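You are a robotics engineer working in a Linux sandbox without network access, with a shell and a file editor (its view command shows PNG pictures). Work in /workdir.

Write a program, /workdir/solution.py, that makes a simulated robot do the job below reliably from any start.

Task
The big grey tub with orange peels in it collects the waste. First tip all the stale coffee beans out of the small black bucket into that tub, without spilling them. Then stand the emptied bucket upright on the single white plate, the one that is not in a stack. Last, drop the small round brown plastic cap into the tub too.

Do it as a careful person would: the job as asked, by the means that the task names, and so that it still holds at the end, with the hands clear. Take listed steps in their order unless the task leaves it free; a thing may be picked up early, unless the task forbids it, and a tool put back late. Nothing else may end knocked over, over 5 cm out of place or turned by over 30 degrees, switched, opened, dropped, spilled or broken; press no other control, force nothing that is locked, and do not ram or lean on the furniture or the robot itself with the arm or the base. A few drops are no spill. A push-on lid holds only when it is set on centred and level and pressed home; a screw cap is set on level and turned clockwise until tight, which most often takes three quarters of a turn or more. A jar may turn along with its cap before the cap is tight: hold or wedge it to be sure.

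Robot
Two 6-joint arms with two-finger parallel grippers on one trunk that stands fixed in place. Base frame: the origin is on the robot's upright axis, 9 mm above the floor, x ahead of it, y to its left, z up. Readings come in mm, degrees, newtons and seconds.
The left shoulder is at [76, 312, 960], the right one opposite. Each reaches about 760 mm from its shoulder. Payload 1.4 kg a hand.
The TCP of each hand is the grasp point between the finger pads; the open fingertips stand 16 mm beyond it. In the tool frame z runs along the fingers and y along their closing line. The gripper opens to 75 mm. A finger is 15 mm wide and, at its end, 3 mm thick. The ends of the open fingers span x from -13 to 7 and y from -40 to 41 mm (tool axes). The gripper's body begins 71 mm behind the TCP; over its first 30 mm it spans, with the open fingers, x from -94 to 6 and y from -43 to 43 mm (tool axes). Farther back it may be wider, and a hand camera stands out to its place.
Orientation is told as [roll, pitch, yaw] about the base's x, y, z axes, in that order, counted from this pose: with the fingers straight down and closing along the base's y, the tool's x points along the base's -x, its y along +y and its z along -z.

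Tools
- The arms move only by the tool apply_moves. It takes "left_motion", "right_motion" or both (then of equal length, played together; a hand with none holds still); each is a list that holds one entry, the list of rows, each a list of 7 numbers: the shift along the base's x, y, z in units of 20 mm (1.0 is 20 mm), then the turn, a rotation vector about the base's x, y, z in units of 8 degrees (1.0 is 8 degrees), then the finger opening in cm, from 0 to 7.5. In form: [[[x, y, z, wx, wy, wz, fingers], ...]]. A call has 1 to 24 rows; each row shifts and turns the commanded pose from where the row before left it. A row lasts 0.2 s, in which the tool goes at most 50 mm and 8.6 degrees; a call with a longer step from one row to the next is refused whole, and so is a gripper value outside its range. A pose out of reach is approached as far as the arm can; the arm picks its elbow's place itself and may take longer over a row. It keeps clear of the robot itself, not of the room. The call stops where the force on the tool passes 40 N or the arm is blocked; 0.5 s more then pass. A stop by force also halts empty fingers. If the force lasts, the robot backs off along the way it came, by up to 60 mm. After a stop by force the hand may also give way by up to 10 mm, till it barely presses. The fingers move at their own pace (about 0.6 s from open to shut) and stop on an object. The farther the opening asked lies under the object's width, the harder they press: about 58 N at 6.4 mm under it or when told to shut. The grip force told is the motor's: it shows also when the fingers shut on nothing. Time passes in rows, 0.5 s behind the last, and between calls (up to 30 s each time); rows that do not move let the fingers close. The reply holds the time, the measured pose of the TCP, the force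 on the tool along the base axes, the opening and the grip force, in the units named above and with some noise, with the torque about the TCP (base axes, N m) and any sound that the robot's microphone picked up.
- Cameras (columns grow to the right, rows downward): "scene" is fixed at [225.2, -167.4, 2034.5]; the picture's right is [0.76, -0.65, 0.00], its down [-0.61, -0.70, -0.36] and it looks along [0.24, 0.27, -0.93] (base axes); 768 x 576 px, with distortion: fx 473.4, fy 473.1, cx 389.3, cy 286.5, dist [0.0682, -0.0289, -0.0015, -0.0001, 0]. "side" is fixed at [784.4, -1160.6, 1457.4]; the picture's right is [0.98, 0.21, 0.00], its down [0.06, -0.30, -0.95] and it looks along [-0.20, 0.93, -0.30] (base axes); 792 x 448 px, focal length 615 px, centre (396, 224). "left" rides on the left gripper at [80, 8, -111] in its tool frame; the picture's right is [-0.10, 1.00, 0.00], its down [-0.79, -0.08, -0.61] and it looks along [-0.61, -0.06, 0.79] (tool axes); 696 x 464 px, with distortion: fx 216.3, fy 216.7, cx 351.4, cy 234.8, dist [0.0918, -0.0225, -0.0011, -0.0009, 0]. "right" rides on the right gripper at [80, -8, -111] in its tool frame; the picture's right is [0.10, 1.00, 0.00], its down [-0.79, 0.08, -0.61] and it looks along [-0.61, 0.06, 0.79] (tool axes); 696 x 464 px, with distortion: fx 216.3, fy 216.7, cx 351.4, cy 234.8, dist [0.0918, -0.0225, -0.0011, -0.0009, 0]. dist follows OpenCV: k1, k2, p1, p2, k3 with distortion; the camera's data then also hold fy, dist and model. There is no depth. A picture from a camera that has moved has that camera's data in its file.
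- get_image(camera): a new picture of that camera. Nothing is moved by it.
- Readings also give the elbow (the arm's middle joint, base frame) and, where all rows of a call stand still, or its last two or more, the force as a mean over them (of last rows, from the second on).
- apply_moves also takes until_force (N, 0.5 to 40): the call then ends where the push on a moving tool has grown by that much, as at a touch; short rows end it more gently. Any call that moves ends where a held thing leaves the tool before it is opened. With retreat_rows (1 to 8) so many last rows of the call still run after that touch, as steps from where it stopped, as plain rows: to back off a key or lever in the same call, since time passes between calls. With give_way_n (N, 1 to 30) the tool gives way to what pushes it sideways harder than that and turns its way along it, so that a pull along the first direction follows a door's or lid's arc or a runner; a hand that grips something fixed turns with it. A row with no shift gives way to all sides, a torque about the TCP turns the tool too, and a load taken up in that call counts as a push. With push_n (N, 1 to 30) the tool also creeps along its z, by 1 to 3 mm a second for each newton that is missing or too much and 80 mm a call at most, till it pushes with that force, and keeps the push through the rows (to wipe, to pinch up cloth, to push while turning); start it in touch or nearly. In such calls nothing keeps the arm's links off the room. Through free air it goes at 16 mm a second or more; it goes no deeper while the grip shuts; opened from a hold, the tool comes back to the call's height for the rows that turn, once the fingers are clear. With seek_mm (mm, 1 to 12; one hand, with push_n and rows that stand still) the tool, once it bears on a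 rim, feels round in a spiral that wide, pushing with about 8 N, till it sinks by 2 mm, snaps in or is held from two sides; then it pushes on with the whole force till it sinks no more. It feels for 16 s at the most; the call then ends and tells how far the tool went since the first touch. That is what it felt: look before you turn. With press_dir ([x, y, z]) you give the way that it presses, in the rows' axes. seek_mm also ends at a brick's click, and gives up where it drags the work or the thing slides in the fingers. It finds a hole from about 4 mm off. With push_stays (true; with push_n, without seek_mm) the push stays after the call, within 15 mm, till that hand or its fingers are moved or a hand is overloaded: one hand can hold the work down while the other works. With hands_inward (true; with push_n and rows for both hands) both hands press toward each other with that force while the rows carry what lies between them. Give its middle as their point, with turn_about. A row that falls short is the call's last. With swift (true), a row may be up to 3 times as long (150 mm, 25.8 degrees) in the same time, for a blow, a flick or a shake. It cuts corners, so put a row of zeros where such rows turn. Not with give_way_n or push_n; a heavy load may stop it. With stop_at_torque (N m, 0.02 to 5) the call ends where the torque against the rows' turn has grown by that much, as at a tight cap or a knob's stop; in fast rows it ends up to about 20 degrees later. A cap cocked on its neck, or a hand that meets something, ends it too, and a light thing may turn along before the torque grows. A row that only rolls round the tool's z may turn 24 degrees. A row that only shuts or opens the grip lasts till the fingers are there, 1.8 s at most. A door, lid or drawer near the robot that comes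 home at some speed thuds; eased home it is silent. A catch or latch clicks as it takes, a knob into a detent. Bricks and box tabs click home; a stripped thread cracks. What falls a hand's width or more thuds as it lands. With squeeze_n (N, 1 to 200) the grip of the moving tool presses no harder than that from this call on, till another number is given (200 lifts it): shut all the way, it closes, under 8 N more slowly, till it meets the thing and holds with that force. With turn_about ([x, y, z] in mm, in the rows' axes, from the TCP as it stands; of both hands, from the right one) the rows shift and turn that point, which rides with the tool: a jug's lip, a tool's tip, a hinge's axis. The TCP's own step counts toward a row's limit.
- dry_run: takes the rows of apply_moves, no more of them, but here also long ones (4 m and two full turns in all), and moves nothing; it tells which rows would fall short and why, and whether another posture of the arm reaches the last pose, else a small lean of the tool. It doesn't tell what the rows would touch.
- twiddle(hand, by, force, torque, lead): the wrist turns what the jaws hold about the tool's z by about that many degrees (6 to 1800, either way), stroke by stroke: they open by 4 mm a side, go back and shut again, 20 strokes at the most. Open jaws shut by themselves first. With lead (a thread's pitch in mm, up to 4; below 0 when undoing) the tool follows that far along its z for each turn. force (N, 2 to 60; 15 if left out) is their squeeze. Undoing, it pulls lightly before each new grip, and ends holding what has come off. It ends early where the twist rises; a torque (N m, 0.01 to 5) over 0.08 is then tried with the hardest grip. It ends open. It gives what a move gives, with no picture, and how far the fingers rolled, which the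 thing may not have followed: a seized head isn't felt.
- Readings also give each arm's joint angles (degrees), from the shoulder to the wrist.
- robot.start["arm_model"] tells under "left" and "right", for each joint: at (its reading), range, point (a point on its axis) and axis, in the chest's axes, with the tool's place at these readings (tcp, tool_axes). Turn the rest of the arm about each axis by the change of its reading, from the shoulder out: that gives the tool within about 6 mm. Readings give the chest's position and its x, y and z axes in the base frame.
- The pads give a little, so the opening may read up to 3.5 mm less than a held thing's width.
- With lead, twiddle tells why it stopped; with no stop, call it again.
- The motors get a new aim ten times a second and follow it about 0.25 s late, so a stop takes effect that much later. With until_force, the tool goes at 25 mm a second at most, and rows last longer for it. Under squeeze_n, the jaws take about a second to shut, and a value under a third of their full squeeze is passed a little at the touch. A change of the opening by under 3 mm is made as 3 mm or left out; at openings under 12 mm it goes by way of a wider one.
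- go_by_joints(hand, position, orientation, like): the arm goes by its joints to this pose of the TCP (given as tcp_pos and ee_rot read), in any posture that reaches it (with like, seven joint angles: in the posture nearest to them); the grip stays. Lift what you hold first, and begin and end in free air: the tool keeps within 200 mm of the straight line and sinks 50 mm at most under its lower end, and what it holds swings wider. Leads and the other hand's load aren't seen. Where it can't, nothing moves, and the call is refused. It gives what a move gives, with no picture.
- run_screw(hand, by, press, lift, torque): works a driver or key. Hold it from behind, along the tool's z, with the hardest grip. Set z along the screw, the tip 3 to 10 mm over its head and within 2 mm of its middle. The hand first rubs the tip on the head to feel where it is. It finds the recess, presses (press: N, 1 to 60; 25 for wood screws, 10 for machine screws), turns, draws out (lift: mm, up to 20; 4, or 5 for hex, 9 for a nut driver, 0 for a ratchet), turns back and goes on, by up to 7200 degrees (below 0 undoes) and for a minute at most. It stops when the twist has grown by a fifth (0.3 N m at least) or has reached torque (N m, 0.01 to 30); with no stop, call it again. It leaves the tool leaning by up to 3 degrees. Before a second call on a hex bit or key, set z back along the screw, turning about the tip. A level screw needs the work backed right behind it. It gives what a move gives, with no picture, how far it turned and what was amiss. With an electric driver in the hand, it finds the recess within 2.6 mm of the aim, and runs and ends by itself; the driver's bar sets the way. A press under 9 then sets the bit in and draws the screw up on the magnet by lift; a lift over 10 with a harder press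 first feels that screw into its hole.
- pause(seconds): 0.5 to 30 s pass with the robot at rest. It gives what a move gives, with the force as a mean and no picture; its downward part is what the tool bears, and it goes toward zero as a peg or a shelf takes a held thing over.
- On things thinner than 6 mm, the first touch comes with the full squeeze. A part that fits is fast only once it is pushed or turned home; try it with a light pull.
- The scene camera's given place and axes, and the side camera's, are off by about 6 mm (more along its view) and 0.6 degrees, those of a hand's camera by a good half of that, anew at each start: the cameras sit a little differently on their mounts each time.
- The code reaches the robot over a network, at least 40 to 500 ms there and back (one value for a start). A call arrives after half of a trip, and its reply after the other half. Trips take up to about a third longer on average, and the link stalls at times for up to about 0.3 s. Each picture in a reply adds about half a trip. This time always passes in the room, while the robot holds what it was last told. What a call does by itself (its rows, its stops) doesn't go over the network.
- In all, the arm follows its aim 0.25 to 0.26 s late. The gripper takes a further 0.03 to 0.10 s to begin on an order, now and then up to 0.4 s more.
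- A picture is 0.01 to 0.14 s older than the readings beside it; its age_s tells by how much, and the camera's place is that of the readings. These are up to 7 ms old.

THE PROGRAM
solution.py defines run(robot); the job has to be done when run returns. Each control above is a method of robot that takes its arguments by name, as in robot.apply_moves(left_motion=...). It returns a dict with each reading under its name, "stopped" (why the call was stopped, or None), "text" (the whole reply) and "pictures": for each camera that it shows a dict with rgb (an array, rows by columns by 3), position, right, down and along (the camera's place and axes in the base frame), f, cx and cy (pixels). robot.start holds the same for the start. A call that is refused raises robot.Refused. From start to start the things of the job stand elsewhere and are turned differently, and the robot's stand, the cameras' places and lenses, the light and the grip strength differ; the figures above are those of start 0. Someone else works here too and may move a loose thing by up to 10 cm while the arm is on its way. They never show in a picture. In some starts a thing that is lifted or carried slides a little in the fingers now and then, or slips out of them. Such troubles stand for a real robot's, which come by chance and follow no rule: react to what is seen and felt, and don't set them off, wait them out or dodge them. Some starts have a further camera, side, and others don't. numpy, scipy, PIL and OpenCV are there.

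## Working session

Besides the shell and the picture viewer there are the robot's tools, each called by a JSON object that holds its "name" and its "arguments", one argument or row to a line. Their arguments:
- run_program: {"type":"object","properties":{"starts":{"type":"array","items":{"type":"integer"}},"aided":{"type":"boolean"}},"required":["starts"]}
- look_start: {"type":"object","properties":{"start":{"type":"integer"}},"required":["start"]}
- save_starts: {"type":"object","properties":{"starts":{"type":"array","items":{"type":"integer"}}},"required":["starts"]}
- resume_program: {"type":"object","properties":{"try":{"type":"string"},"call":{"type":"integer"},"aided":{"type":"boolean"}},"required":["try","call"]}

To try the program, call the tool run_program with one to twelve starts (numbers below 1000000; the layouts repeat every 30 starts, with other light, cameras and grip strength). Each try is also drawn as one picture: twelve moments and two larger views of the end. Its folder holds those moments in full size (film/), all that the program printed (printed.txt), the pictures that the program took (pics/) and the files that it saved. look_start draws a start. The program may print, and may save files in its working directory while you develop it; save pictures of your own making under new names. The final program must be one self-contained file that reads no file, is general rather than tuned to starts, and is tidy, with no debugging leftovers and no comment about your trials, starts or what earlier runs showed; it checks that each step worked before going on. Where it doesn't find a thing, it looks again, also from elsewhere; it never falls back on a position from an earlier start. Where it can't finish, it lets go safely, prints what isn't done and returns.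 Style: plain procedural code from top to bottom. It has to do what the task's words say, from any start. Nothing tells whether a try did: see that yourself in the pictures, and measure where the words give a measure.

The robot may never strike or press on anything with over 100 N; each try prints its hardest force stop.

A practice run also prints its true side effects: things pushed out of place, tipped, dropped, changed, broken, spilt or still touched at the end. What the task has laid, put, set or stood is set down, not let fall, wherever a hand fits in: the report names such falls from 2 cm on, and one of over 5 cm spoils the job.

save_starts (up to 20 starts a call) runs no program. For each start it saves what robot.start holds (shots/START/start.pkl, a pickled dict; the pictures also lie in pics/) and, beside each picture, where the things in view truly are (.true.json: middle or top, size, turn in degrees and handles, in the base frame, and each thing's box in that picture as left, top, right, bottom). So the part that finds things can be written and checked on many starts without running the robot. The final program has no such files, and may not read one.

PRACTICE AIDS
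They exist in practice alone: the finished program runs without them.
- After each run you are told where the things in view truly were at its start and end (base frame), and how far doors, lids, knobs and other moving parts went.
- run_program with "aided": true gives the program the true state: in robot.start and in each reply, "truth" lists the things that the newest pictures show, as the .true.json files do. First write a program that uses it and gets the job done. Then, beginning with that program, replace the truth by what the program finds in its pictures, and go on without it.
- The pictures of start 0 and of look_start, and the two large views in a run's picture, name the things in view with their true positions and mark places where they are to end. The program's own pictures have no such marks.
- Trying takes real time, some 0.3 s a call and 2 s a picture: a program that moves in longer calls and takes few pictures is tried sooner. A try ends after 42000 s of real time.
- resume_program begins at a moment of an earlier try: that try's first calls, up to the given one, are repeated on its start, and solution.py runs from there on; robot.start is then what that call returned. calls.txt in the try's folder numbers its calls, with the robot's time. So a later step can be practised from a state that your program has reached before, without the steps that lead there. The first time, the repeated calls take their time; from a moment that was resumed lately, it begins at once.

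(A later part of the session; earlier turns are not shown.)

```bash
cd /workdir && cat src/a_head.py src/b_scene.py src/c_hand.py
```

```text
"""Tip the beans from the bucket into the tub, stand the bucket on the plate, drop the cap into the tub.

The left arm pours and fetches the cap; the right arm stands the bucket on the plate. The bucket is
wider than the gripper, so a hand pinches the wall of its collar. Lengths are in mm, angles in degrees.
"""
from contextlib import suppress
from itertools import product
from types import SimpleNamespace

import cv2
import numpy as np
from scipy.spatial.transform import Rotation

UP = np.array([0.0, 0.0, 1.0])
FINGERS_DOWN = np.diag([-1.0, 1.0, -1.0])
ARM_BASE = {"left": np.array([60.0, 300.0, 960.0]), "right": np.array([60.0, -300.0, 960.0])}
UPPER_ARM, FOREARM = 264.0, 252.3

# The worktop's nominal height only seeds the search; each hand measures it with its own camera.
WORKTOP = 880.0
BUCKET_RADIUS, BUCKET_HEIGHT = 71.0, 118.0
TUB_HALF, TUB_HEIGHT = np.array([230.0, 180.0]), 160.0
PLATE_HALF, PLATE_HEIGHT, PLATE_FLOOR = np.array([98.0, 93.0]), 22.0, 8.0
CAP_RADIUS, CAP_HEIGHT = 19.5, 18.0

# Round things: each wall from (radius, height) to (radius, height), and the radii of the top's edges.
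BUCKET = {"walls": (((71.0, -2.0), (70.6, -39.3)), ((58.5, -40.0), (44.0, -117.0))), "top": (70.2, 65.3)}
CAP = {"walls": (((18.8, -1.0), (18.8, -17.5)),), "top": (18.3,)}

ATTEMPTS_PER_STEP = 6
OPEN_FOR_WALL, OPEN_FOR_CAP = 44.0, 68.0
# Headings of a hand at the bucket, counted from the arm's line to it, the best first.
SWINGS = (-15, -25, -5, -35, 5, -45, 15)
# Wrist pitch, yaw and roll that swing the bucket under the hand till its mouth faces down.
TIPPING = ((-10, 10, -30), (-15, 20, -60), (-10, 30, -88), (0, 38, -103), (18, 50, -104), (36, 60, -104))


class Trouble(Exception):
    """A step that cannot be carried out."""


# ---------------------------------------------------------------- geometry

def turn(axes, degrees):
    return Rotation.from_euler(axes, degrees, degrees=True).as_matrix()


def spin(vector):
    return Rotation.from_rotvec(vector, degrees=True).as_matrix()


def unit(v):
    return v / (np.linalg.norm(v, axis=-1, keepdims=True) + 1e-9)


def apart(a, b):
    """Distance as seen from above."""
    return np.linalg.norm(np.asarray(a)[..., :2] - np.asarray(b)[..., :2], axis=-1)


def bearing(v):
    return np.degrees(np.arctan2(v[1], v[0]))


def tilt_of(axes):
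    return np.degrees(np.arccos(np.clip(axes[2, 2], -1, 1)))


def ring(count):
    """Unit vectors round a level circle."""
    angle = np.arange(count) * 2 * np.pi / count
    return np.stack([np.cos(angle), np.sin(angle), np.zeros(count)], axis=1)


def project(picture, points):
    """Pixels at which a camera sees these points."""
    rel = np.asarray(points, float) - picture["position"]
    depth = np.maximum(rel @ picture["along"], 1.0)
    x, y = rel @ picture["right"] / depth, rel @ picture["down"] / depth
    k1, k2, p1, p2, _ = picture.get("dist", np.zeros(5))
    r2 = np.minimum(x * x + y * y, 4.0)
    gain = 1 + k1 * r2 + k2 * r2 * r2
    u = x * gain + 2 * p1 * x * y + p2 * (r2 + 2 * x * x)
    v = y * gain + 2 * p2 * x * y + p1 * (r2 + 2 * y * y)
    return np.stack([picture["cx"] + picture["f"] * u,
                     picture["cy"] + picture.get("fy", picture["f"]) * v], axis=-1)


# ---------------------------------------------------------------- the scene camera

def top_view(picture, height, step):
    """The picture redrawn on a level plane: colours, the plane's points, and which of them are in view."""
    x, y = np.meshgrid(np.arange(200, 1050, step), np.arange(-700, 800, step), indexing="ij")
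    points = np.stack([x, y, np.full(x.shape, height)], axis=-1)
    pixels = project(picture, points).astype(np.float32)
    rgb = cv2.remap(picture["rgb"].astype(np.float32), pixels, None, cv2.INTER_LINEAR,
                    borderMode=cv2.BORDER_REPLICATE)
    return rgb, points, in_view(picture, pixels)


def in_view(picture, pixels):
    rows, columns = picture["rgb"].shape[:2]
    return np.all((pixels > 2) & (pixels < [columns - 3, rows - 3]), axis=-1)


def sight_line(picture, points, height):
    """Where the camera's lines of sight to these points pass this height."""
    sight = picture["position"] - points
    return points + sight * (height - points[..., 2:]) / sight[..., 2:]


def lightness(rgb):
    return np.log(rgb.astype(np.float32).mean(axis=2) + 20)


def edge_field(image, blur, faint):
    """Direction in which the image rises, of length near 1 on any edge that is more than faint."""
    field = np.stack(np.gradient(cv2.GaussianBlur(image, (0, 0), blur)), axis=-1)
    return field / np.sqrt((field ** 2).sum(axis=-1, keepdims=True) + faint ** 2)


def correlate(image, offsets, weights):
    """At each pixel, the weighted mean of the image over these offsets."""
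    cells = np.round(offsets).astype(int)
    reach = np.abs(cells).max()
    kernel = np.zeros((2 * reach + 1, 2 * reach + 1), np.float32)
    np.add.at(kernel, tuple((cells + reach).T), weights / len(cells))
    return cv2.filter2D(image.astype(np.float32), -1, kernel, borderType=cv2.BORDER_CONSTANT)


def round_match(field, offsets):
    """How well each pixel is the middle of a round outline that is brighter outside than inside."""
    normals = unit(offsets)
    return sum(correlate(field[..., i], offsets, normals[:, i]) for i in range(2))


def disc_mean(image, radius):
    kernel = cv2.getStructuringElement(cv2.MORPH_ELLIPSE, (2 * int(radius) + 1,) * 2).astype(np.float32)
    return cv2.filter2D(image.astype(np.float32), -1, kernel / kernel.sum())


def peak(score, points, near=None):
    """The best score and its place, within the distance that a thing may have been moved from near."""
    if near is not None:
        score = score * (apart(points, near) < 135)
    cell = np.unravel_index(np.argmax(score), score.shape)
    return float(score[cell]), points[cell]


def balanced(rgb):
    """Colours with the camera's cast taken out."""
    lit = rgb[(rgb.mean(axis=2) > 40) & (rgb.max(axis=2) < 240)].astype(np.float32)
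    return rgb / np.median(lit / lit.mean(axis=1, keepdims=True), axis=0)


def warmth(rgb):
    """0 for grey, rising toward 1 for brown and orange."""
    red, _, blue = np.moveaxis(cv2.GaussianBlur(balanced(rgb), (0, 0), 0.8), 2, 0)
    return (red - blue) / (red + blue + 30)


def find_bucket(picture, floor, near=None):
    """Middle of the rim of the upright bucket that stands at this height."""
    rgb, points, seen = top_view(picture, floor + BUCKET_HEIGHT, 2.0)
    field = edge_field(lightness(rgb), 1.0, 0.04) * seen[..., None]
    circle = ring(180)[:, :2]
    outline = sum(round_match(field, circle * radius / 2.0) for radius in (BUCKET_RADIUS, BUCKET_RADIUS - 7)) / 2
    grey = rgb.mean(axis=2)
    inside, around = disc_mean(grey, 25), correlate(grey, circle * 48, np.ones(len(circle)))
    score, place = peak(outline * (inside < 0.7 * around), points, near)
    LOG.append(("bucket", score))  # DEV
    return place if score > 0.4 else None


def find_plate(picture, floor, near, bucket):
    """Middle of the white plate whose outline has its true size on the worktop, as no stack's top has."""
    rgb, points, seen = top_view(picture, floor + PLATE_HEIGHT, 2.0)
    if bucket is not None:
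        for height in bucket[2] - np.array([0, 20, 40]):
            seen &= apart(sight_line(picture, points, height), bucket) > BUCKET_RADIUS + 8
    field = edge_field(lightness(rgb), 1.0, 0.05) * seen[..., None]
    oval = ring(240) * [*PLATE_HALF / 2.0, 0]
    outline = np.max([-round_match(field, (oval @ turn("z", yaw))[:, :2]) for yaw in range(0, 180, 20)], axis=0)
    score, place = peak(outline, points, near)
    LOG.append(("plate", score))  # DEV
    return place if score > 0.3 else None


def find_tub(picture, floor):
    """Middle of the rim and yaw of the bluish grey tub that has orange peel on its floor."""
    rgb, points, seen = top_view(picture, floor + 20, 3.0)
    orange = (warmth(rgb) > 0.5) & (rgb[..., 0] > 100) & seen
    peel = points[cv2.morphologyEx(orange.astype(np.uint8), cv2.MORPH_OPEN, np.ones((3, 3), np.uint8)) > 0]
    if len(peel) < 100:
        return None
    peel = peel[apart(peel, np.median(peel, axis=0)) < 190][:, :2]
    rgb, points, seen = top_view(picture, floor + TUB_HEIGHT, 3.0)
    shade = edge_field(lightness(rgb), 0.8, 0.04) * seen[..., None]
    tint = edge_field(np.minimum(warmth(rgb), 0.06), 0.8, 0.006) * seen[..., None]
    run_along = np.linspace(-0.9, 0.9, 100)
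    best_score, best = 0.25, None
    for yaw in np.arange(-90, 90, 1.5):
        axes = turn("z", yaw)[:2, :2].T
        low, high = np.percentile(peel @ axes.T, [4, 96], axis=0)
        middles = points[..., :2] @ axes.T
        holds_peel = np.all((middles > high - TUB_HALF + 75) & (middles < low + TUB_HALF - 75), axis=-1)
        if not holds_peel.any():
            continue
        outline = 0
        for i, sign in ((0, 1), (0, -1), (1, 1), (1, -1)):
            outward = sign * axes[i].astype(np.float32)
            side = outward * (TUB_HALF[i] - 1) + np.outer(run_along, axes[1 - i]) * TUB_HALF[1 - i]
            brighter, warmer = shade @ outward, tint @ outward
            evidence = np.maximum(np.maximum(brighter, -0.8 * brighter), warmer) ** 3
            # The far side counts less, since a shelf's edge may hide it and pass for it.
            outline = outline + correlate(evidence, side / 3.0, np.full(100, 0.25 - 0.17 * outward[0]))
        score, place = peak(cv2.GaussianBlur(outline, (0, 0), 1.0) * holds_peel, points)
        if score > best_score:
            best_score, best = score, {"rim": place, "yaw": yaw}
    LOG.append(("tub", best_score))  # DEV
    return best


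def tub_gap(tub, points):
    """How far points lie outside the tub's rim as seen from above; negative inside it."""
    beyond = np.abs((points - tub["rim"]) @ turn("z", tub["yaw"]))[..., :2] - TUB_HALF
    return np.linalg.norm(np.maximum(beyond, 0), axis=-1) + np.minimum(beyond.max(axis=-1), 0)


def find_cap(picture, floor, tub):
    """Middle of the small brown spot outside the tub."""
    rgb, points, seen = top_view(picture, floor + 0.7 * CAP_HEIGHT, 2.0)
    warm = warmth(rgb) * seen * (tub_gap(tub, sight_line(picture, points, floor + TUB_HEIGHT)) > 0)
    around = correlate(np.maximum(warm, 0), ring(60)[:, :2] * (CAP_RADIUS + 10) / 2.0, np.ones(60))
    score, place = peak(disc_mean(warm, CAP_RADIUS / 2.0) - 2 * around, points)
    LOG.append(("cap", score))  # DEV
    return place if score > 0.12 else None


def speckled_area(picture, tub):
    """Square millimetres of the tub's floor that are covered by small dark specks."""
    rgb, points, seen = top_view(picture, WORKTOP + 5, 2.0)
    specks = cv2.morphologyEx(cv2.GaussianBlur(lightness(rgb), (0, 0), 0.8), cv2.MORPH_BLACKHAT, np.ones((15, 15)))
    peel = cv2.dilate(((warmth(rgb) > 0.4) & (rgb[..., 0] > 100)).astype(np.uint8), np.ones((9, 9), np.uint8))
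    return 4.0 * np.sum((specks > 0.2) & (peel == 0) & (tub_gap(tub, points) < -75) & seen)


def find_glasses(picture, floor):
    """Points at which there is green glass."""
    rgb, points, seen = top_view(picture, floor + 70, 4.0)
    red, green, blue = np.moveaxis(cv2.GaussianBlur(balanced(rgb), (0, 0), 1.5), 2, 0)
    tinted = ((green - red) / (green + red + 30) > 0.03) & (green > blue) & seen
    return points[cv2.morphologyEx(tinted.astype(np.uint8), cv2.MORPH_OPEN, np.ones((4, 4), np.uint8)) > 0]


# ---------------------------------------------------------------- the hand cameras

def outline(shape, eye):
    """Points on the visible edges of a round thing, with each edge's direction and its way outward.

    The thing's origin is the middle of its top; eye is the camera's place in the thing's axes.
    """
    radial = ring(72)
    tangent = np.cross(UP, radial)
    edges = []
    for index, ((r_top, z_top), (r_foot, z_foot)) in enumerate(shape["walls"]):
        r_eye = r_top + (eye[2] - z_top) * (r_top - r_foot) / (z_top - z_foot)
        facing = radial @ eye > r_eye
        circles = [(r_foot, z_foot, facing)]
        if index == 0:
            circles += [(r, 0.0, (facing & (r == shape["top"][0])) | (eye[2] > 8)) for r in shape["top"]]
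        edges += [np.stack([radial * r + z * UP, tangent, radial], axis=1)[shown] for r, z, shown in circles]
        for side in (-1, 1):
            out = turn("z", bearing(eye) + side * np.degrees(np.arccos(min(r_eye / np.hypot(*eye[:2]), 1))))[:, 0]
            top, foot = out * r_top + z_top * UP, out * r_foot + z_foot * UP
            edges.append([[point, unit(top - foot), out] for point in np.linspace(top, foot, 14)[1:-1]])
    edges = np.concatenate(edges)
    points, (r_brim, z_brim) = edges[:, 0], shape["walls"][0][1]
    share = (z_brim - points[:, 2]) / (eye[2] - points[:, 2] + 1e-9)
    under_brim = (points[:, 2] < z_brim) & (eye[2] > z_brim)
    return edges[~(under_brim & (apart(points + share[:, None] * (eye - points), UP) < r_brim))]


def clear_of_gripper(picture, tcp, axes, opening):
    """Mask of the pixels in a hand's picture that show neither its fingers nor its body."""
    mask = np.zeros(picture["rgb"].shape[:2], np.uint8)
    mask[3:-3, 3:-3] = 1
    parts = [[(x, y, z) for x in (-94, 7) for y in (-45, 45) for z in (-58, -110)]]
    for side in (-1, 1):
        corners = ((7, -1, 17), (7, 5, 17), (-7, -1, 17), (8, -1, -62), (8, 26, -62), (8, 26, -48), (-90, -1, -55))
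        parts.append([(x, side * (opening / 2 + y), z) for x, y, z in corners])
    for part in parts:
        pixels = project(picture, tcp + np.array(part) @ axes.T).astype(np.int32)
        cv2.fillConvexPoly(mask, cv2.convexHull(pixels), 0)
    return cv2.erode(mask, np.ones((5, 5), np.uint8)) > 0


def fit_outline(picture, field, usable, shape, top, axes, spread, tilt_spread):
    """Pose of a round thing whose edges best match the picture's, searched round a guess.

    Returns the middle of its top, its axes and the match from 0 to 1.
    """
    directions = ring(24)[:, :2].astype(np.float32)
    rising = np.moveaxis(field @ directions.T, 2, 0)
    evidence = np.maximum(rising, -0.9 * rising) ** 5 * usable
    last_pixel = np.array(usable.shape[::-1]) - 1
    rng = np.random.default_rng(0)
    scale = np.array([spread] * 3 + [tilt_spread] * 2)
    poses = rng.normal(size=(6000, 5))
    for blur in (5.0, 3.0, 1.6, 0.8):
        square = np.ones((2 * int(blur) + 1,) * 2)
        widened = [cv2.dilate(cv2.GaussianBlur(image, (0, 0), 0.5 + blur / 4), square) for image in evidence]
        maps = np.stack([cv2.GaussianBlur(image, (0, 0), blur) for image in widened])
        for _ in range(5):
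            tops = top + poses[:, :3] * spread
            turns = axes @ spin(np.pad(poses[:, 3:] * tilt_spread, ((0, 0), (0, 1))))
            middle, middle_axes = tops.mean(axis=0), turns.mean(axis=0)
            edges = outline(shape, (picture["position"] - middle) @ middle_axes)
            points, runs, outs = np.moveaxis(edges @ middle_axes.T, 1, 0)
            pixels = project(picture, middle + points)
            normal = (project(picture, middle + points + runs) - pixels)[:, ::-1] * [1, -1]
            normal *= np.sign(((project(picture, middle + points + outs) - pixels) * normal).sum(axis=1))[:, None]
            bins = np.argmax(normal[:, ::-1] @ directions.T, axis=1)
            pixels = project(picture, tops[:, None] + edges[:, 0] @ turns.transpose(0, 2, 1))
            u, v = np.moveaxis(np.clip(np.round(pixels), 0, last_pixel).astype(int), 2, 0)
            shown = usable[v, u]
            match = (maps[bins, v, u] * shown).sum(axis=1) / np.maximum(shown.sum(axis=1), 0.7 * len(edges))
            order = np.argsort(0.002 * (poses ** 2).sum(axis=1) - match)[:60]
            best = poses[order]
            poses = np.vstack([best, rng.choice(best, 700) + rng.multivariate_normal(
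                np.zeros(5), 0.3 * np.cov(best.T) + np.diag((0.15 * blur / scale) ** 2), 700)])
    LOG.append(("fit", match[order[0]], pixels[order[0]], shown[order[0]]))  # DEV
    return tops[order[:20]].mean(axis=0), turns[order[0]], match[order[0]]
```

```bash
cd /workdir && cat src/d_plan.py src/e_move.py src/z_dev.py
```

```text
# ---------------------------------------------------------------- planning
# A pose is the TCP's place and a matrix whose columns are the tool's axes.

def leaning(heading, lean):
    """Tool axes with the fingers raised by lean from straight down toward a heading."""
    return turn("z", heading) @ turn("y", -lean) @ FINGERS_DOWN


def wrist_axes(azimuth, pitch, yaw, roll):
    return leaning(azimuth, 90 + pitch) @ turn("x", -yaw) @ turn("z", roll)


def posture(hand, tcp, axes):
    """The arm's azimuth, the places of its first wrist joint and its elbow, and whether the joints allow this pose."""
    wrist = tcp - axes @ [44, 0, 166] - ARM_BASE[hand]
    azimuth = bearing(wrist)
    forward, sideways, upward = axes[:, 2] @ turn("z", azimuth)
    pitch, yaw = bearing([forward, upward]), np.degrees(np.arcsin(sideways))
    roll = bearing(axes[:, 0] @ wrist_axes(azimuth, pitch, yaw, 0))
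    joint = np.array([np.hypot(*wrist[:2]) - 20, wrist[2]]) - 74 * unit(np.array([forward, upward]))
    span = np.linalg.norm(joint)
    corner = np.degrees(np.arccos(np.clip((FOREARM ** 2 + span ** 2 - UPPER_ARM ** 2) / (2 * FOREARM * span), -1, 1)))
    slope = bearing(joint) - corner
    allowed = 150 < span < 511 and abs(slope - 13.8 - pitch) < 80 and abs(yaw) < 75 and abs(roll) < 106
    forearm = [joint[0] + 20, 0, joint[1]] - np.outer([0, FOREARM], turn("y", -slope)[:, 0])
    return azimuth, ARM_BASE[hand] + forearm @ turn("z", azimuth).T, allowed


def reachable(hand, poses):
    """Whether the arm can take these poses, with the command raised to make up for its sag."""
    return all(posture(hand, tcp + 20 * UP, axes)[2] for tcp, axes in poses)


def hand_balls(hand, tcp, axes, opening):
    """Middles and radii of balls that cover the camera, the wrist, the fingers and the end of the forearm."""
    balls = [(80, 0, -111, 22), (35, 0, -111, 14), (-44, 0, -125, 33), (-44, 0, -166, 36)]
    for x, y, z, radius in ((0, 1, 10, 5), (-10, 3, -20, 12), (-10, 8, -62, 17), (-78, 8, -65, 17)):
        balls += [(x, side * (opening / 2 + y), z, radius) for side in (-1, 1)]
    balls = np.array(balls)
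    return np.vstack([tcp + balls[:, :3] @ axes.T, posture(hand, tcp, axes)[1][0]]), np.append(balls[:, 3], 45)


def clearance(job, hand, poses, opening, bucket=None):
    """Least room that a hand on its way through these poses leaves to the tub's wall, the glasses and a bucket."""
    stations = [hand_balls(hand, tcp, axes, opening) for tcp, axes in poses]
    middles = np.concatenate([np.linspace(a[0], b[0], 5) for a, b in zip(stations, stations[1:])]) - job.shift[hand]
    obstacles = [(np.abs(tub_gap(job.tub, middles) + 20) - 20, TUB_HEIGHT), (glass_gap(job, middles), 90)]
    if bucket is not None:
        obstacles.append((apart(middles, bucket) - BUCKET_RADIUS, BUCKET_HEIGHT + 10))
    gaps = [np.maximum(gap, middles[..., 2] - WORKTOP - height) for gap, height in obstacles]
    return np.min(gaps - stations[0][1])


def glass_gap(job, points):
    return apart(points[..., None, :], job.glasses[::4]).min(axis=-1, initial=1000.0)


def perch(hand, azimuth):
    """A drawn-in pose above all that stands on the worktop."""
    return ARM_BASE[hand] + turn("z", azimuth) @ [280, 0, 200], leaning(azimuth, 48)


def lookout(hand):
    """A high pose from which a hand's camera overlooks the worktop."""
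    azimuth = -15 if hand == "left" else 10
    return ARM_BASE[hand] + turn("z", azimuth) @ [350, 0, 150], leaning(azimuth, 30)


def raised(pose, back, up):
    """The pose lifted and drawn back against its heading."""
    tcp, axes = pose
    return tcp + up * UP + back * unit(np.cross(UP, axes[:, 1])), axes


def wall_grip(rim, heading, lean, stance=np.eye(3)):
    """Pose that pinches the collar's right side, short of the ledge inside it and with the palm off the rim."""
    sin, cos = np.sin(np.radians(lean)), np.cos(np.radians(lean))
    tip_depth = min(27.0, 71 * cos - 7)
    offset = [0.5 * tip_depth * sin / cos - 13, -65, 6 * sin + 16 * cos - tip_depth]
    return rim + stance @ turn("z", heading) @ offset, stance @ leaning(heading, lean)


def plan_wall_grip(job, hand, bucket):
    """Heading and least lean with which a hand gets at the bucket; None if there is none."""
    rim = bucket + job.shift[hand]
    leans = (54, 57, 60, 63, 66, 69, 72, 75) if hand == "left" else (45, 50, 54, 57, 60, 63, 66, 69, 72, 75)
    for room, lean, swing in product((22, 10, 0), leans, SWINGS):
        heading = bearing(rim - ARM_BASE[hand]) + swing
        grip = wall_grip(rim, heading, lean)
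        way = [raised(grip, 80, 125), raised(grip, 25, 50), raised(grip, 0, 15), grip]
        if reachable(hand, way) and clearance(job, hand, way, OPEN_FOR_WALL) > room:
            return heading, lean
    return None


def bucket_points(pose, hold):
    """Points on the rim, the collar's lower edge and the foot of the held bucket."""
    (tcp, axes), (rim, bucket_axes) = pose, hold
    own = np.vstack([ring(24) * radius + height * UP for wall in BUCKET["walls"] for radius, height in wall])
    return tcp + (rim + own @ bucket_axes.T) @ axes.T


def plan_standing(job, hand, place):
    """Pose in which the held bucket stands with its rim at this place, as upright as can be; None if there is none."""
    rim = place + job.shift[hand]
    sideways = [0, 1, 0]
    upright = Rotation.align_vectors([job.plumb[hand], sideways], [job.hold[1][:, 2], sideways],
                                     [1000, 1])[0].as_matrix()
    for tilt, room, swing in product((0, 4, 8, 12, 18), (22, 8), SWINGS):
        stance = turn("z", bearing(rim - ARM_BASE[hand]) + swing) @ turn("y", -tilt)
        pose = rim + BUCKET_HEIGHT * (stance[:, 2] - UP) - stance @ upright @ job.hold[0], stance @ upright
        way = [raised(pose, 80, 125), raised(pose, 25, 50), pose]
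        if reachable(hand, way) and clearance(job, hand, way, OPEN_FOR_WALL) > room:
            return pose
    return None


def carried(hand, pose, hold, height):
    """The pose raised till the bucket's foot is at this height, tilted and drawn back as far as the reach asks."""
    tcp, axes = pose
    inward = unit((ARM_BASE[hand] - tcp) * [1, 1, 0])
    for give in range(0, 60, 3):
        tilted = spin(-min(give, 24) * unit(axes[:, 1] * [1, 1, 0])) @ axes
        rise = height - bucket_points((tcp, tilted), hold)[:, 2].min()
        pose = tcp + rise * UP + 3 * max(give - 24, 0) * inward, tilted
        if reachable(hand, [raised(pose, 0, 10)]):
            break
    return pose


def free_place(job, giver, taker):
    """A clear place on the worktop where one hand can stand the bucket, as near the next hand as need be."""
    shares = np.array([s for s in product(np.arange(0, 0.9, 0.04), repeat=2) if sum(s) <= 1])
    places = job.bucket + shares @ (np.array([job.plate, job.cap]) - job.bucket) * [1, 1, 0]
    clear = ((tub_gap(job.tub, places) > BUCKET_RADIUS + 30) & (glass_gap(job, places) > BUCKET_RADIUS + 35)
             & (apart(places, job.plate) > 168) & (apart(places, job.cap) > 86))
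    cost = np.maximum(apart(places, ARM_BASE[taker]), 600) + 0.2 * apart(places, job.bucket)
    for place in places[clear][np.argsort(cost[clear])]:
        pose = plan_standing(job, giver, place)
        if pose is not None and tilt_of(pose[1] @ job.hold[1]) < 9:
            return place
    return job.bucket


def tipping_pose(job, angles, beyond):
    """Pose with these wrist angles that keeps bucket and hand just above the rim, this far beyond the tub's middle."""
    rim = job.tub["rim"] + job.shift["left"]
    outward = unit((rim - ARM_BASE["left"]) * [1, 1, 0])
    azimuth = bearing(outward)
    for _ in range(12):
        axes = wrist_axes(azimuth, *angles)
        tcp = rim + beyond * outward - axes @ job.hold[0]
        azimuth = (azimuth + posture("left", tcp, axes)[0]) / 2
    middles, radii = hand_balls("left", tcp, axes, 30)
    lowest = min((middles[:, 2] - radii).min(), bucket_points((tcp, axes), job.hold)[:, 2].min() + 15)
    return tcp + (rim[2] + 30 - lowest) * UP, axes


def plan_tipping(job):
    """Poses of the left hand that empty the bucket. The beans fly toward the robot, so it aims beyond the middle."""
    poses = []
    for angles, extra in zip(TIPPING, (30, 10, 0, 0, 0, 0)):
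        options = (raised(tipping_pose(job, angles, beyond), 0, extra) for beyond in range(30, -181, -15))
        poses.append(next((pose for pose in options if reachable("left", [pose])), None))
        if poses[-1] is None:
            raise Trouble("the tub is out of reach for tipping")
    return poses


def cap_way(top, heading, lean):
    """Poses from high above the cap down to the grip round it."""
    grip = top + turn("z", heading) @ [-4, 0, 0], leaning(heading, lean)
    return [(raised(grip, 30, 215)[0], leaning(heading, lean + 18)), raised(grip, 20, 55), grip]


def plan_cap_grip(job):
    """Hand, heading and lean for picking up the cap."""
    swings = sorted(range(45, -46, -15), key=abs)
    for room, hand, lean, swing in product((22, 10, 0, -12), ARM_BASE, range(20, 51, 5), swings):
        top = np.append(job.cap[:2], WORKTOP + CAP_HEIGHT) + job.shift[hand]
        heading = bearing(top - ARM_BASE[hand]) + swing
        way = cap_way(top, heading, lean)
        if reachable(hand, way) and clearance(job, hand, way, OPEN_FOR_CAP, job.bucket) > room and plan_drop(job, hand):
            return hand, heading, lean
    raise Trouble("no hand gets at the cap")


def plan_drop(job, hand):
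    """Poses from above the tub to where the cap is let go, deep inside since it bounces; None if there are none."""
    rim = job.tub["rim"] + job.shift[hand]
    outward = unit((rim - ARM_BASE[hand]) * [1, 1, 0])
    for inside, height, short in product((110, 70), range(-85, 160, 15), sorted(range(-60, 200, 20), key=abs)):
        tcp = rim - short * outward + height * UP
        if tub_gap(job.tub, tcp - job.shift[hand]) > -inside:
            continue
        for lean in range(15, 86, 7):
            way = [(tcp + max(85 - height, 55) * UP, leaning(bearing(outward), max(lean + 12, 40))),
                   (tcp, leaning(bearing(outward), lean))]
            forearm = np.linspace(*posture(hand, *way[1])[1], 10) - job.shift[hand]
            above_rim = np.maximum(tub_gap(job.tub, forearm), forearm[:, 2] - job.tub["rim"][2]).min() > 65
            if above_rim and reachable(hand, way) and clearance(job, hand, way, OPEN_FOR_CAP) > 22:
                return way
    return None


# ---------------------------------------------------------------- moving

def pose_of(job, hand):
    return np.array(job.reading[hand + "_tcp_pos"]), turn("xyz", job.reading[hand + "_ee_rot"]) @ FINGERS_DOWN


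def width_of(job, hand):
    return job.reading[hand + "_gripper_width"]


def over_tub(job, hand, margin):
    return job.tub is not None and tub_gap(job.tub, pose_of(job, hand)[0] - job.shift[hand]) < -margin


def send(job, hand, steps, **options):
    """Play steps of shift and turn, up to the first that is out of reach; a call that is stopped is a trouble."""
    rows = [[*map(float, step[:3] / 20), *map(float, step[3:] / 8), job.opening[hand] / 10] for step in steps]
    for first in range(0, len(rows), 24):
        try:
            job.reading = job.robot.apply_moves(**{hand + "_motion": [rows[first:first + 24]]}, **options)
        except job.robot.Refused as refusal:
            raise Trouble(refusal) from refusal
        dev_reply(job, hand)  # DEV
        if job.reading["stopped"]:
            raise Trouble(job.reading["stopped"])
        if "out of reach" in job.reading["text"]:
            break


def move(job, hand, poses, pace=28.0, turn_pace=6.5):
    """Go through poses. Steps count from the measured pose, so the arm's present sag is made up for."""
    steps = []
    for (tcp, axes), (next_tcp, next_axes) in zip([pose_of(job, hand)] + poses, poses):
        shift, rotation = next_tcp - tcp, Rotation.from_matrix(next_axes @ axes.T).as_rotvec(degrees=True)
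        count = int(max(np.linalg.norm(shift) / pace, np.linalg.norm(rotation) / turn_pace)) + 1
        steps += [np.append(shift, rotation) / count] * count
    send(job, hand, steps)
    dev_err(job, hand, poses[-1])  # DEV
    if np.linalg.norm(pose_of(job, hand)[0] - poses[-1][0]) > 60:
        raise Trouble(f"the {hand} hand fell short of its aim")


def settle(job, hand, pose, within=3.0, pace=12.0, rounds=5):
    """Go to a pose and work off what the soft joints leave."""
    for _ in range(rounds):
        move(job, hand, [pose], pace, 4)
        if np.linalg.norm(pose_of(job, hand)[0] - pose[0]) < within:
            break


def set_fingers(job, hand, opening, **options):
    job.opening[hand] = opening
    send(job, hand, [np.zeros(6)], **options)
    print("  fingers", hand, opening, width_of(job, hand), job.reading[hand + "_grip_force"], pose_of(job, hand)[0])  # DEV


def nudge(job, hand, shifts):
    send(job, hand, [np.append(shift, np.zeros(3)) for shift in shifts])


def shake(job, hand):
    nudge(job, hand, np.outer([20, -20, 20, -20, 20, -20, 0, 0, 0], UP))


def ease_down(job, hand, pose):
    """Lower the hand to a pose in small steps; the joints would overshoot on a long one."""
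    for _ in range(10):
        miss = pose[0] - pose_of(job, hand)[0]
        print("   ease", -miss)  # DEV
        if miss[2] > -2:
            break
        nudge(job, hand, [np.clip(0.6 * miss, -4, 4)])


def touch_down(job, hand, pose):
    """Lower the hand in small steps till it bears on something at about this pose, then take the pressure off."""
    move(job, hand, [raised(pose, 0, 24)], 8, 3)
    move(job, hand, [raised(pose, 0, 10)], 4, 3)
    stalls = 0
    for _ in range(18):
        before = pose_of(job, hand)[0]
        nudge(job, hand, [np.append((pose[0] - before)[:2] / 2, -4)])
        above = pose_of(job, hand)[0][2] - pose[0][2]
        stalls = stalls + 1 if before[2] - pose[0][2] - above < 1.5 else 0
        print("   down", stalls, pose_of(job, hand)[0] - pose[0], job.reading[hand + "_wrist_force"], dev_truth(job.reading, "table bin"))  # DEV
        # Well above the expected height, a short stall is only the joints' friction.
        if stalls >= (2 if above < 7 else 5):
            break
    nudge(job, hand, [4 * stalls * UP])


def swing_to(job, hand, azimuth):
    """Poses that draw the arm in and swing it round to an azimuth."""
    now = posture(hand, *pose_of(job, hand))[0]
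    return [perch(hand, a) for a in np.linspace(now, azimuth, 2 + int(abs(azimuth - now) / 25))]


def reach_out(job, hand, pose):
    move(job, hand, swing_to(job, hand, posture(hand, *pose)[0]) + [pose])


def park(job, hand):
    """Take a hand up and out of the scene camera's view of the work."""
    tcp, axes = pose_of(job, hand)
    azimuth = 50 if hand == "left" else -50
    if np.linalg.norm(tcp - perch(hand, azimuth)[0]) < 30:
        return
    stretch = max(apart(tcp, ARM_BASE[hand]) - 245, 0)
    rise = WORKTOP + job.shift[hand][2] + TUB_HEIGHT + np.interp(stretch, (100, 200), (-20, 70)) - tcp[2]
    if rise > 25:
        back = min(stretch, (0.2 if over_tub(job, hand, 0) else 0.6) * rise)
        move(job, hand, [(tcp + rise * UP + back * unit((ARM_BASE[hand] - tcp) * [1, 1, 0]), axes)], 20)
    move(job, hand, swing_to(job, hand, azimuth))


# ---------------------------------------------------------------- looking

def take_picture(job, camera):
    return dev_picture(job, camera)  # DEV
    return job.robot.get_image(camera=camera)["pictures"][camera]


def find(job, picture, name):
    if name == "tub":
        return find_tub(picture, WORKTOP)
    if name == "bucket":
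        return find_bucket(picture, WORKTOP)
    if name == "plate":
        return find_plate(picture, WORKTOP, job.plate, job.bucket)
    return job.tub and find_cap(picture, WORKTOP, job.tub)


def note_things(job, picture, names):
    """Note where a picture shows the named things; returns the names of those that it does not show."""
    missing = []
    for name in names:
        found = find(job, picture, name)
        dev_found(job, name, found)  # DEV
        if found is None:
            missing.append(name)
        else:
            setattr(job, name, found)
    return missing


def overview(job, hand, landmarks):
    """A hand's picture of the worktop, with the camera's axes turned so that a landmark shows in its known place."""
    reach_out(job, hand, lookout(hand))
    picture = take_picture(job, hand)
    park(job, hand)
    for name in landmarks:
        seen = find(job, picture, name)
        if seen is not None:
            fix = Rotation.align_vectors([getattr(job, name) - picture["position"]], [seen - picture["position"]])[0]
            return {**picture, **{axis: fix.apply(picture[axis]) for axis in ("right", "down", "along")}}
    return picture


def look_again(job, missing):
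    """Look for things once more from above, then with each hand's camera."""
    landmarks = [name for name in ("cap", "plate") if name not in job.unseen]
    missing = note_things(job, take_picture(job, "scene"), missing)
    for hand in ARM_BASE:
        if missing:
            missing = note_things(job, overview(job, hand, landmarks), missing)
    if missing:
        raise Trouble(f"the {missing[0]} is not to be seen")


def survey(job):
    """Find all things afresh and note which are hidden from above; returns the picture from there."""
    picture = take_picture(job, "scene")
    job.glasses = find_glasses(picture, WORKTOP)
    job.unseen = note_things(job, picture, ["tub", "bucket", "plate", "cap"])
    needed = [name for name in job.unseen if name in ("tub", "bucket") or getattr(job, name) is None]
    if needed:
        look_again(job, needed)
    return picture


def sight_bucket(job, hand, rim, axes, spread, tilt_spread, least_match):
    """The bucket's rim and axes as a hand's camera shows them, in the terms of that hand's readings."""
    picture = take_picture(job, hand)
    tcp, tool = pose_of(job, hand)
    usable = clear_of_gripper(picture, tcp, tool, width_of(job, hand))
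    field = edge_field(lightness(picture["rgb"]), 1.2, 0.02)
    best_match, best = least_match, None
    for widen in (1, 1.6, 2.5):
        found, found_axes, match = fit_outline(picture, field, usable, BUCKET, rim, axes,
                                               spread * widen, tilt_spread * widen)
        dev_fit(job, hand, picture, "bucket", rim, axes, spread, tilt_spread, found, found_axes, match)  # DEV
        grip = (tcp - found) @ found_axes
        wall_between_fingers = 55 < np.hypot(*grip[:2]) < 82 and abs(grip[2] + 10) < 35
        if match > best_match and (wall_between_fingers or job.load[hand] != "bucket"):
            best_match, best = match + 0.03, (found, found_axes)
        if best_match > 0.55:
            break
    if best is None:
        raise Trouble(f"the {hand} hand does not see the bucket where it should be")
    return best


def sight_hold(job, hand):
    """Note the held bucket's rim and axes in the tool's frame; returns how far the fingertips reach below the rim."""
    if width_of(job, hand) < 1.5:
        raise Trouble("the bucket has left the fingers")
    tcp, axes = pose_of(job, hand)
    rim, bucket_axes = sight_bucket(job, hand, tcp + axes @ job.hold[0], axes @ job.hold[1], 8, 5, 0.22)
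    job.hold = (rim - tcp) @ axes, axes.T @ bucket_axes
    dev_hold(job, hand, job.hold)  # DEV
    return (job.hold[0] - [6, 0, 16]) @ job.hold[1][:, 2]


def sight_cap(job, hand, top, spread):
    """The middle of the cap's top as a hand's camera shows it, in the terms of that hand's readings."""
    picture = take_picture(job, hand)
    usable = clear_of_gripper(picture, *pose_of(job, hand), width_of(job, hand))
    field = edge_field(-np.minimum(warmth(picture["rgb"]), 0.3), 1.0, 0.03)
    for widen in (1, 2):
        found, _, match = fit_outline(picture, field, usable, CAP, top, np.eye(3), spread * widen, 3)
        dev_fit(job, hand, picture, "cap", top, np.eye(3), spread, 3, found, _, match)  # DEV
        if match > 0.2 and np.linalg.norm(found - top) < 4 * spread:
            return found
    raise Trouble(f"the {hand} hand does not see the cap where it should be")


import pickle
LOG = []
SEEN = set()
COUNT = [0]
np.set_printoptions(precision=1, suppress=True, linewidth=200)
_print = print
_out = []
def print(*a):
    with open('log.txt', 'a') as f: _print(*a, file=f)
    if isinstance(a[0], str) and a[0][:1].isupper(): _print(*a)
def dev_truth(r, name):
    t = [t for t in r.get('truth', []) if t['name'] == name]
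    return (t[0]['centre'], t[0].get('tilt'), t[0].get('foot_top_z')) if t else ''
def dev_reply(job, hand):
    r = job.reading
    for k in r:
        if k not in job.robot.start and 'allow' not in k and 'mean' not in k and 'tcp' not in k and '_' not in k and 'chest' not in k and k != 'time': print('  !!', r['time'], k, r[k])
    if any(w in r['text'] for w in ('sound', 'heard', 'microphone')): print('  snd', r['time'], [l for l in r['text'].splitlines() if any(w in l for w in ('sound', 'heard', 'microphone'))])
def dev_err(job, hand, pose):
    q, Q = pose_of(job, hand); r = job.reading
    print('  mv', r['time'], hand, q, 'err', q - pose[0], Rotation.from_matrix(Q @ pose[1].T).as_rotvec(degrees=True), 'F', r[hand + '_wrist_force'], 'w', width_of(job, hand), np.round(r[hand + '_joint angles']).astype(int)[[0, 1, 3, 4, 5, 6]])
def dev_picture(job, camera):
    r = job.robot.get_image(camera=camera)
    job.last = r
    print('  pic', camera, dev_truth(r, 'table bin'), dev_truth(r, 'lid'))
    return r['pictures'][camera]
def dev_found(job, name, found):
    print('found', name, found, [(n, round(float(v), 2)) for n, v, *_ in LOG[-2:]])
def dev_fit(job, hand, picture, name, top, axes, spread, tilt, found, found_axes, match):
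    COUNT[0] += 1
    print('fit', COUNT[0], name, hand, found, 'moved', found - top, 'tilt', np.degrees(found_axes[:2, 2]), 'match %.2f' % match)
    im = (255 * (picture['rgb'][:, :, ::-1] / 255.) ** .65).astype(np.uint8).copy()
    for q, s in zip(*LOG[-1][2:]):
        if s: cv2.circle(im, tuple(q.round().astype(int)), 1, (0, 0, 255), -1)
    cv2.imwrite('fit%02d.jpg' % COUNT[0], im[::-1, ::-1])
    pickle.dump(dict(picture=picture, name=name, hand=hand, top=top, axes=axes, spread=spread, tilt=tilt, found=found, found_axes=found_axes, match=match, pose=pose_of(job, hand), width=width_of(job, hand)), open('fit%02d.pkl' % COUNT[0], 'wb'))
def dev_hold(job, hand, hold):
    print('hold', hand, hold[0], 'up', (hold[1][:, 2] * 100).round(), 'depth %.1f' % ((hold[0] - [6, 0, 16]) @ hold[1][:, 2]), 'w', width_of(job, hand))
```

```bash
cd /workdir && ls runs/024_start232 runs/024_start232/pics | head -80; cut -c1-260 runs/024_start232/log.txt | head -70; cat runs/024_start232/printed.txt | cut -c1-200 | head -40
```

```text
runs/024_start232:
calls.txt
film
film.png
fit01.jpg
fit01.pkl
fit02.jpg
fit02.pkl
fit03.jpg
fit03.pkl
fit04.jpg
fit04.pkl
fit05.jpg
fit05.pkl
fit06.jpg
fit06.pkl
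fit07.jpg
fit07.pkl
fit08.jpg
fit08.pkl
fit09.jpg
fit09.pkl
fit10.jpg
fit10.pkl
fit11.jpg
fit11.pkl
fit12.jpg
fit12.pkl
fit13.jpg
fit13.pkl
fit14.jpg
fit14.pkl
fit15.jpg
fit15.pkl
fit16.jpg
fit16.pkl
fit17.jpg
fit17.pkl
fit18.jpg
fit18.pkl
log.txt
pics
printed.txt
solution.py

runs/024_start232/pics:
000_left.json
000_left.png
000_right.json
000_right.png
000_scene.json
000_scene.png
000_side.json
000_side.png
007_scene.json
007_scene.png
011_left.json
011_left.png
013_left.json
013_left.png
016_left.json
016_left.png
027_scene.json
027_scene.png
031_left.json
031_left.png
038_scene.json
038_scene.png
039_scene.json
039_scene.png
041_left.json
041_left.png
045_left.json
045_left.png
049_scene.json
049_scene.png
050_scene.json
050_scene.png
052_left.json
052_left.png
  mv 2.0 left [ 303.4  302.4 1018.1] err [-1.6  0.2 -1.9] [-0.   0.4  0.1] F [-2.4, -0.7, -2.5] w 43.9 [ 0  4 92 84 90  0]
  mv 6.2 left [ 240.6  512.9 1156.4] err [ 0.6 -1.6 -3.6] [-0.4  0.5 -0.2] F [0.2, -2.4, -2.3] w 43.9 [-50 -21  90  64  90   0]
  mv 8.4 right [ 315.  -299.3 1015.9] err [-1.5  0.4 -4.1] [-0.   0.7 -0.1] F [-0.7, 0.0, -2.8] w 43.9 [ 0  7 89 84 90  0]
  mv 12.5 right [ 239.9 -511.2 1163.9] err [-0.1  3.3  3.9] [-0.7 -0.1  0.2] F [-2.9, 0.6, -5.3] w 43.9 [-49 -21  89  64  91   0]
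  pic scene ([665.0, -13.0, 931.0], 0, [872.0, 990.0]) ([542.0, -13.0, 881.0], 0, [872.0, 890.0])
found tub {'rim': array([ 761.,  269., 1040.]), 'yaw': np.float64(-6.0)} [('tub', 0.75)]
found bucket [668.   4. 998.] [('tub', 0.75), ('bucket', 0.75)]
found plate [ 560. -188.  902.] [('bucket', 0.75), ('plate', 0.96)]
found cap [546.    6.  892.6] [('plate', 0.96), ('cap', 0.32)]
specks 492.0
plan left (np.float64(-40.95876926156064), 63)
  mv 23.2 left [ 572.8    2.5 1117.9] err [-1.1  2.9  7.5] [-0.9 -0.4  0.5] F [-9.7, 5.4, -5.4] w 43.9 [27 32 53 32 78 -6]
  pic left ([665.0, -13.0, 931.0], 0, [872.0, 990.0]) ([542.0, -13.0, 881.0], 0, [872.0, 890.0])
fit 1 bucket left [673.8 -11.8 993.2] moved [  5.8 -15.8  -4.8] tilt [-1.6 -1.3] match 0.67
  mv 26.4 left [ 622.6  -52.3 1042.4] err [ 1.4 -0.1  1.8] [ 0.  -0.8 -0.3] F [-13.8, 8.1, -5.3] w 43.9 [30 51 38 28 80 -6]
  pic left ([665.0, -13.0, 931.0], 0, [872.0, 990.0]) ([542.0, -13.0, 881.0], 0, [872.0, 890.0])
fit 2 bucket left [669.8 -15.7 994.6] moved [-3.9 -3.9  1.3] tilt [-1.3 -0.9] match 0.73
  mv 28.9 left [ 636.2  -72.3 1006.5] err [0.1 0.2 2.6] [ 0.3 -0.2  0.1] F [5.7, -1.9, 0.9] w 43.9 [31 60 28 29 81 -5]
  pic left ([665.0, -13.0, 931.0], 0, [872.0, 990.0]) ([542.0, -13.0, 881.0], 0, [872.0, 890.0])
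fit 3 bucket left [667.2 -17.  995.9] moved [-2.6 -1.3  1.4] tilt [-1.  -1.3] match 0.48
fit 4 bucket left [667.3 -17.1 995.8] moved [-2.5 -1.4  1.2] tilt [-0.9 -1.3] match 0.48
fit 5 bucket left [667.3 -17.1 995.9] moved [-2.5 -1.4  1.3] tilt [-1.  -1.3] match 0.48
  mv 31.5 left [633.6 -73.  981.6] err [  0.1   0.8 -16.7] [0.8 1.7 0.1] F [10.6, -5.1, 1.0] w 43.9 [31 60 34 26 81 -4]
  mv 32.5 left [633.4 -73.6 991.6] err [-0.1  0.2 -6.7] [ 0.1  0.7 -0.2] F [-6.0, 3.5, -3.6] w 43.9 [31 59 35 24 81 -4]
   ease [-0.1  0.2  8.3]
   ease [ 1.  -0.3 10. ]
   ease [-0.1  0.5  5.6]
   ease [-0.   0.3  3.1]
   ease [0.1 0.3 2.8]
   ease [0.5 0.2 2.9]
   ease [ 0.8 -0.2  3.8]
   ease [-0.2  0.2 -4.1]
  pic scene ([665.0, -13.0, 931.0], 0, [872.0, 990.0]) ([542.0, -13.0, 881.0], 0, [872.0, 890.0])
again [668.   6. 998.] [668.   4. 998.] ('bucket', 0.5691658854484558) [ -0.8 -21.   -2.1]
  fingers left 0 9.4 53.9 [633.8 -72.6 980.6]
  mv 41.1 left [631.6 -71.7 991.5] err [ -2.2   0.9 -18.3] [1.7 2.2 0.2] F [10.9, -6.7, 1.2] w 8.1 [31 52 50 12 81 -4]
  mv 42.3 left [ 631.6  -74.2 1002. ] err [-2.2 -1.6 -7.8] [-0.1  1.  -0.2] F [5.8, -3.9, -0.9] w 9.7 [31 51 51  9 81 -3]
  pic left ([664.0, -33.0, 938.0], 12, [864.0, 1013.0]) ([542.0, -13.0, 881.0], 0, [872.0, 890.0])
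fit 6 bucket left [ 672.8  -25.2 1004.7] moved [  8.5  -7.5 -10.7] tilt [ 3. 10.] match 0.67
hold left [-3.  64.  -2.2] up [-89.  15. -43.] depth 25.7 w 9.7
  !! 46.1 heard thud
  !! 46.1 stopped in row 10 (left hand) the held thing left the tool; the commanded pose is now the measured one
  snd 46.1 ['heard: thud']
Setback: stopped in row 10 (left hand): the held thing left the tool; the commanded pose is now the measured one
  fingers left 44.0 44.2 0.1 [ 623.5  -71.4 1208.9]
  mv 54.5 left [ 239.4  513.2 1158.6] err [-0.6 -1.3 -1.4] [ 0.1  0.4 -0.1] F [-1.8, -0.8, -4.6] w 44.2 [-50 -21  89  64  90   0]
  pic scene ([676.0, -39.0, 930.0], 75, [825.0, 1035.0]) ([542.0, -13.0, 881.0], 0, [872.0, 890.0])
found tub {'rim': array([ 761.,  269., 1040.]), 'yaw': np.float64(-6.0)} [('fit', 0.67), ('tub', 0.75)]
found bucket None [('tub', 0.75), ('bucket', 0.37)]
found plate [ 560. -188.  902.] [('bucket', 0.37), ('plate', 0.96)]
found cap [546.    6.  892.6] [('plate', 0.96), ('cap', 0.32)]
  pic scene ([676.0, -39.0, 930.0], 75, [825.0, 1035.0]) ([542.0, -13.0, 881.0], 0, [872.0, 890.0])
found bucket None [('cap', 0.32), ('bucket', 0.37)]
  mv 62.5 left [ 396.6  211.8 1110.4] err [-1.5  2.4  0.4] [-0.3 -0.4  0.2] F [-4.3, 2.1, -5.3] w 44.2 [15  4 72 73 90  0]
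  pic left ([676.0, -39.0, 930.0], 75, [825.0, 1035.0]) ([542.0, -13.0, 881.0], 0, [872.0, 890.0])
  mv 66.5 left [ 241.5  510.2 1162. ] err [ 1.5 -4.3  2. ] [ 0.1  0.2 -0.2] F [0.8, -1.4, 0.5] w 44.2 [-49 -21  88  64  91   1]
found bucket [388. 136. 998.] [('cap', 0.28), ('bucket', 0.45)]
specks 468.0
plan left (np.float64(-44.48639197398613), 54)
  mv 71.4 left [ 290.1  125.2 1107.2] err [ 1.5  4.5 -1. ] [0.2 0.8 1. ] F [2.7, -1.4, 3.7] w 44.2 [ 33 -29 111  46  82  -6]
  pic left ([676.0, -39.0, 930.0], 75, [825.0, 1035.0]) ([542.0, -13.0, 881.0], 0, [872.0, 890.0])
fit 7 bucket left [ 345.6   96.2 1029. ] moved [-41.7 -18.8  33.1] tilt [ 3.  -2.4] match 0.26
fit 8 bucket left [ 438.4   45.2 1056.4] moved [ 51.1 -69.8  60.5] tilt [2.3 5.2] match 0.35
fit 9 bucket left [ 456.3  -62.6 1059.5] moved [  69.1 -177.6   63.5] tilt [ 9.3 -0.9] match 0.28
Setback: the left hand does not see the bucket where it should be
  mv 78.1 left [ 238.3  509.6 1158.3] err [-1.7 -4.9 -1.7] [ 0.3  0.  -1. ] F [-0.6, -2.8, -3.3] w 44.2 [-50 -22  90  64  90  -1]
  pic scene ([676.0, -39.0, 930.0], 75, [825.0, 1035.0]) ([542.0, -13.0, 881.0], 0, [872.0, 890.0])
found tub {'rim': array([ 761.,  269., 1040.]), 'yaw': np.float64(-6.0)} [('fit', 0.28), ('tub', 0.75)]
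found bucket None [('tub', 0.75), ('bucket', 0.37)]
found plate [ 560. -188.  902.] [('bucket', 0.37), ('plate', 0.96)]
Setback: stopped in row 10 (left hand): the held thing left the tool; the commanded pose is now the measured one
Setback: the left hand does not see the bucket where it should be
Setback: the left hand does not see the bucket where it should be
Setback: the left hand does not get at the bucket
Setback: the left hand does not see the bucket where it should be
Setback: the left hand does not see the bucket where it should be
Not done: the beans are not in the tub; the bucket is not on the plate; the cap is not in the tub
```

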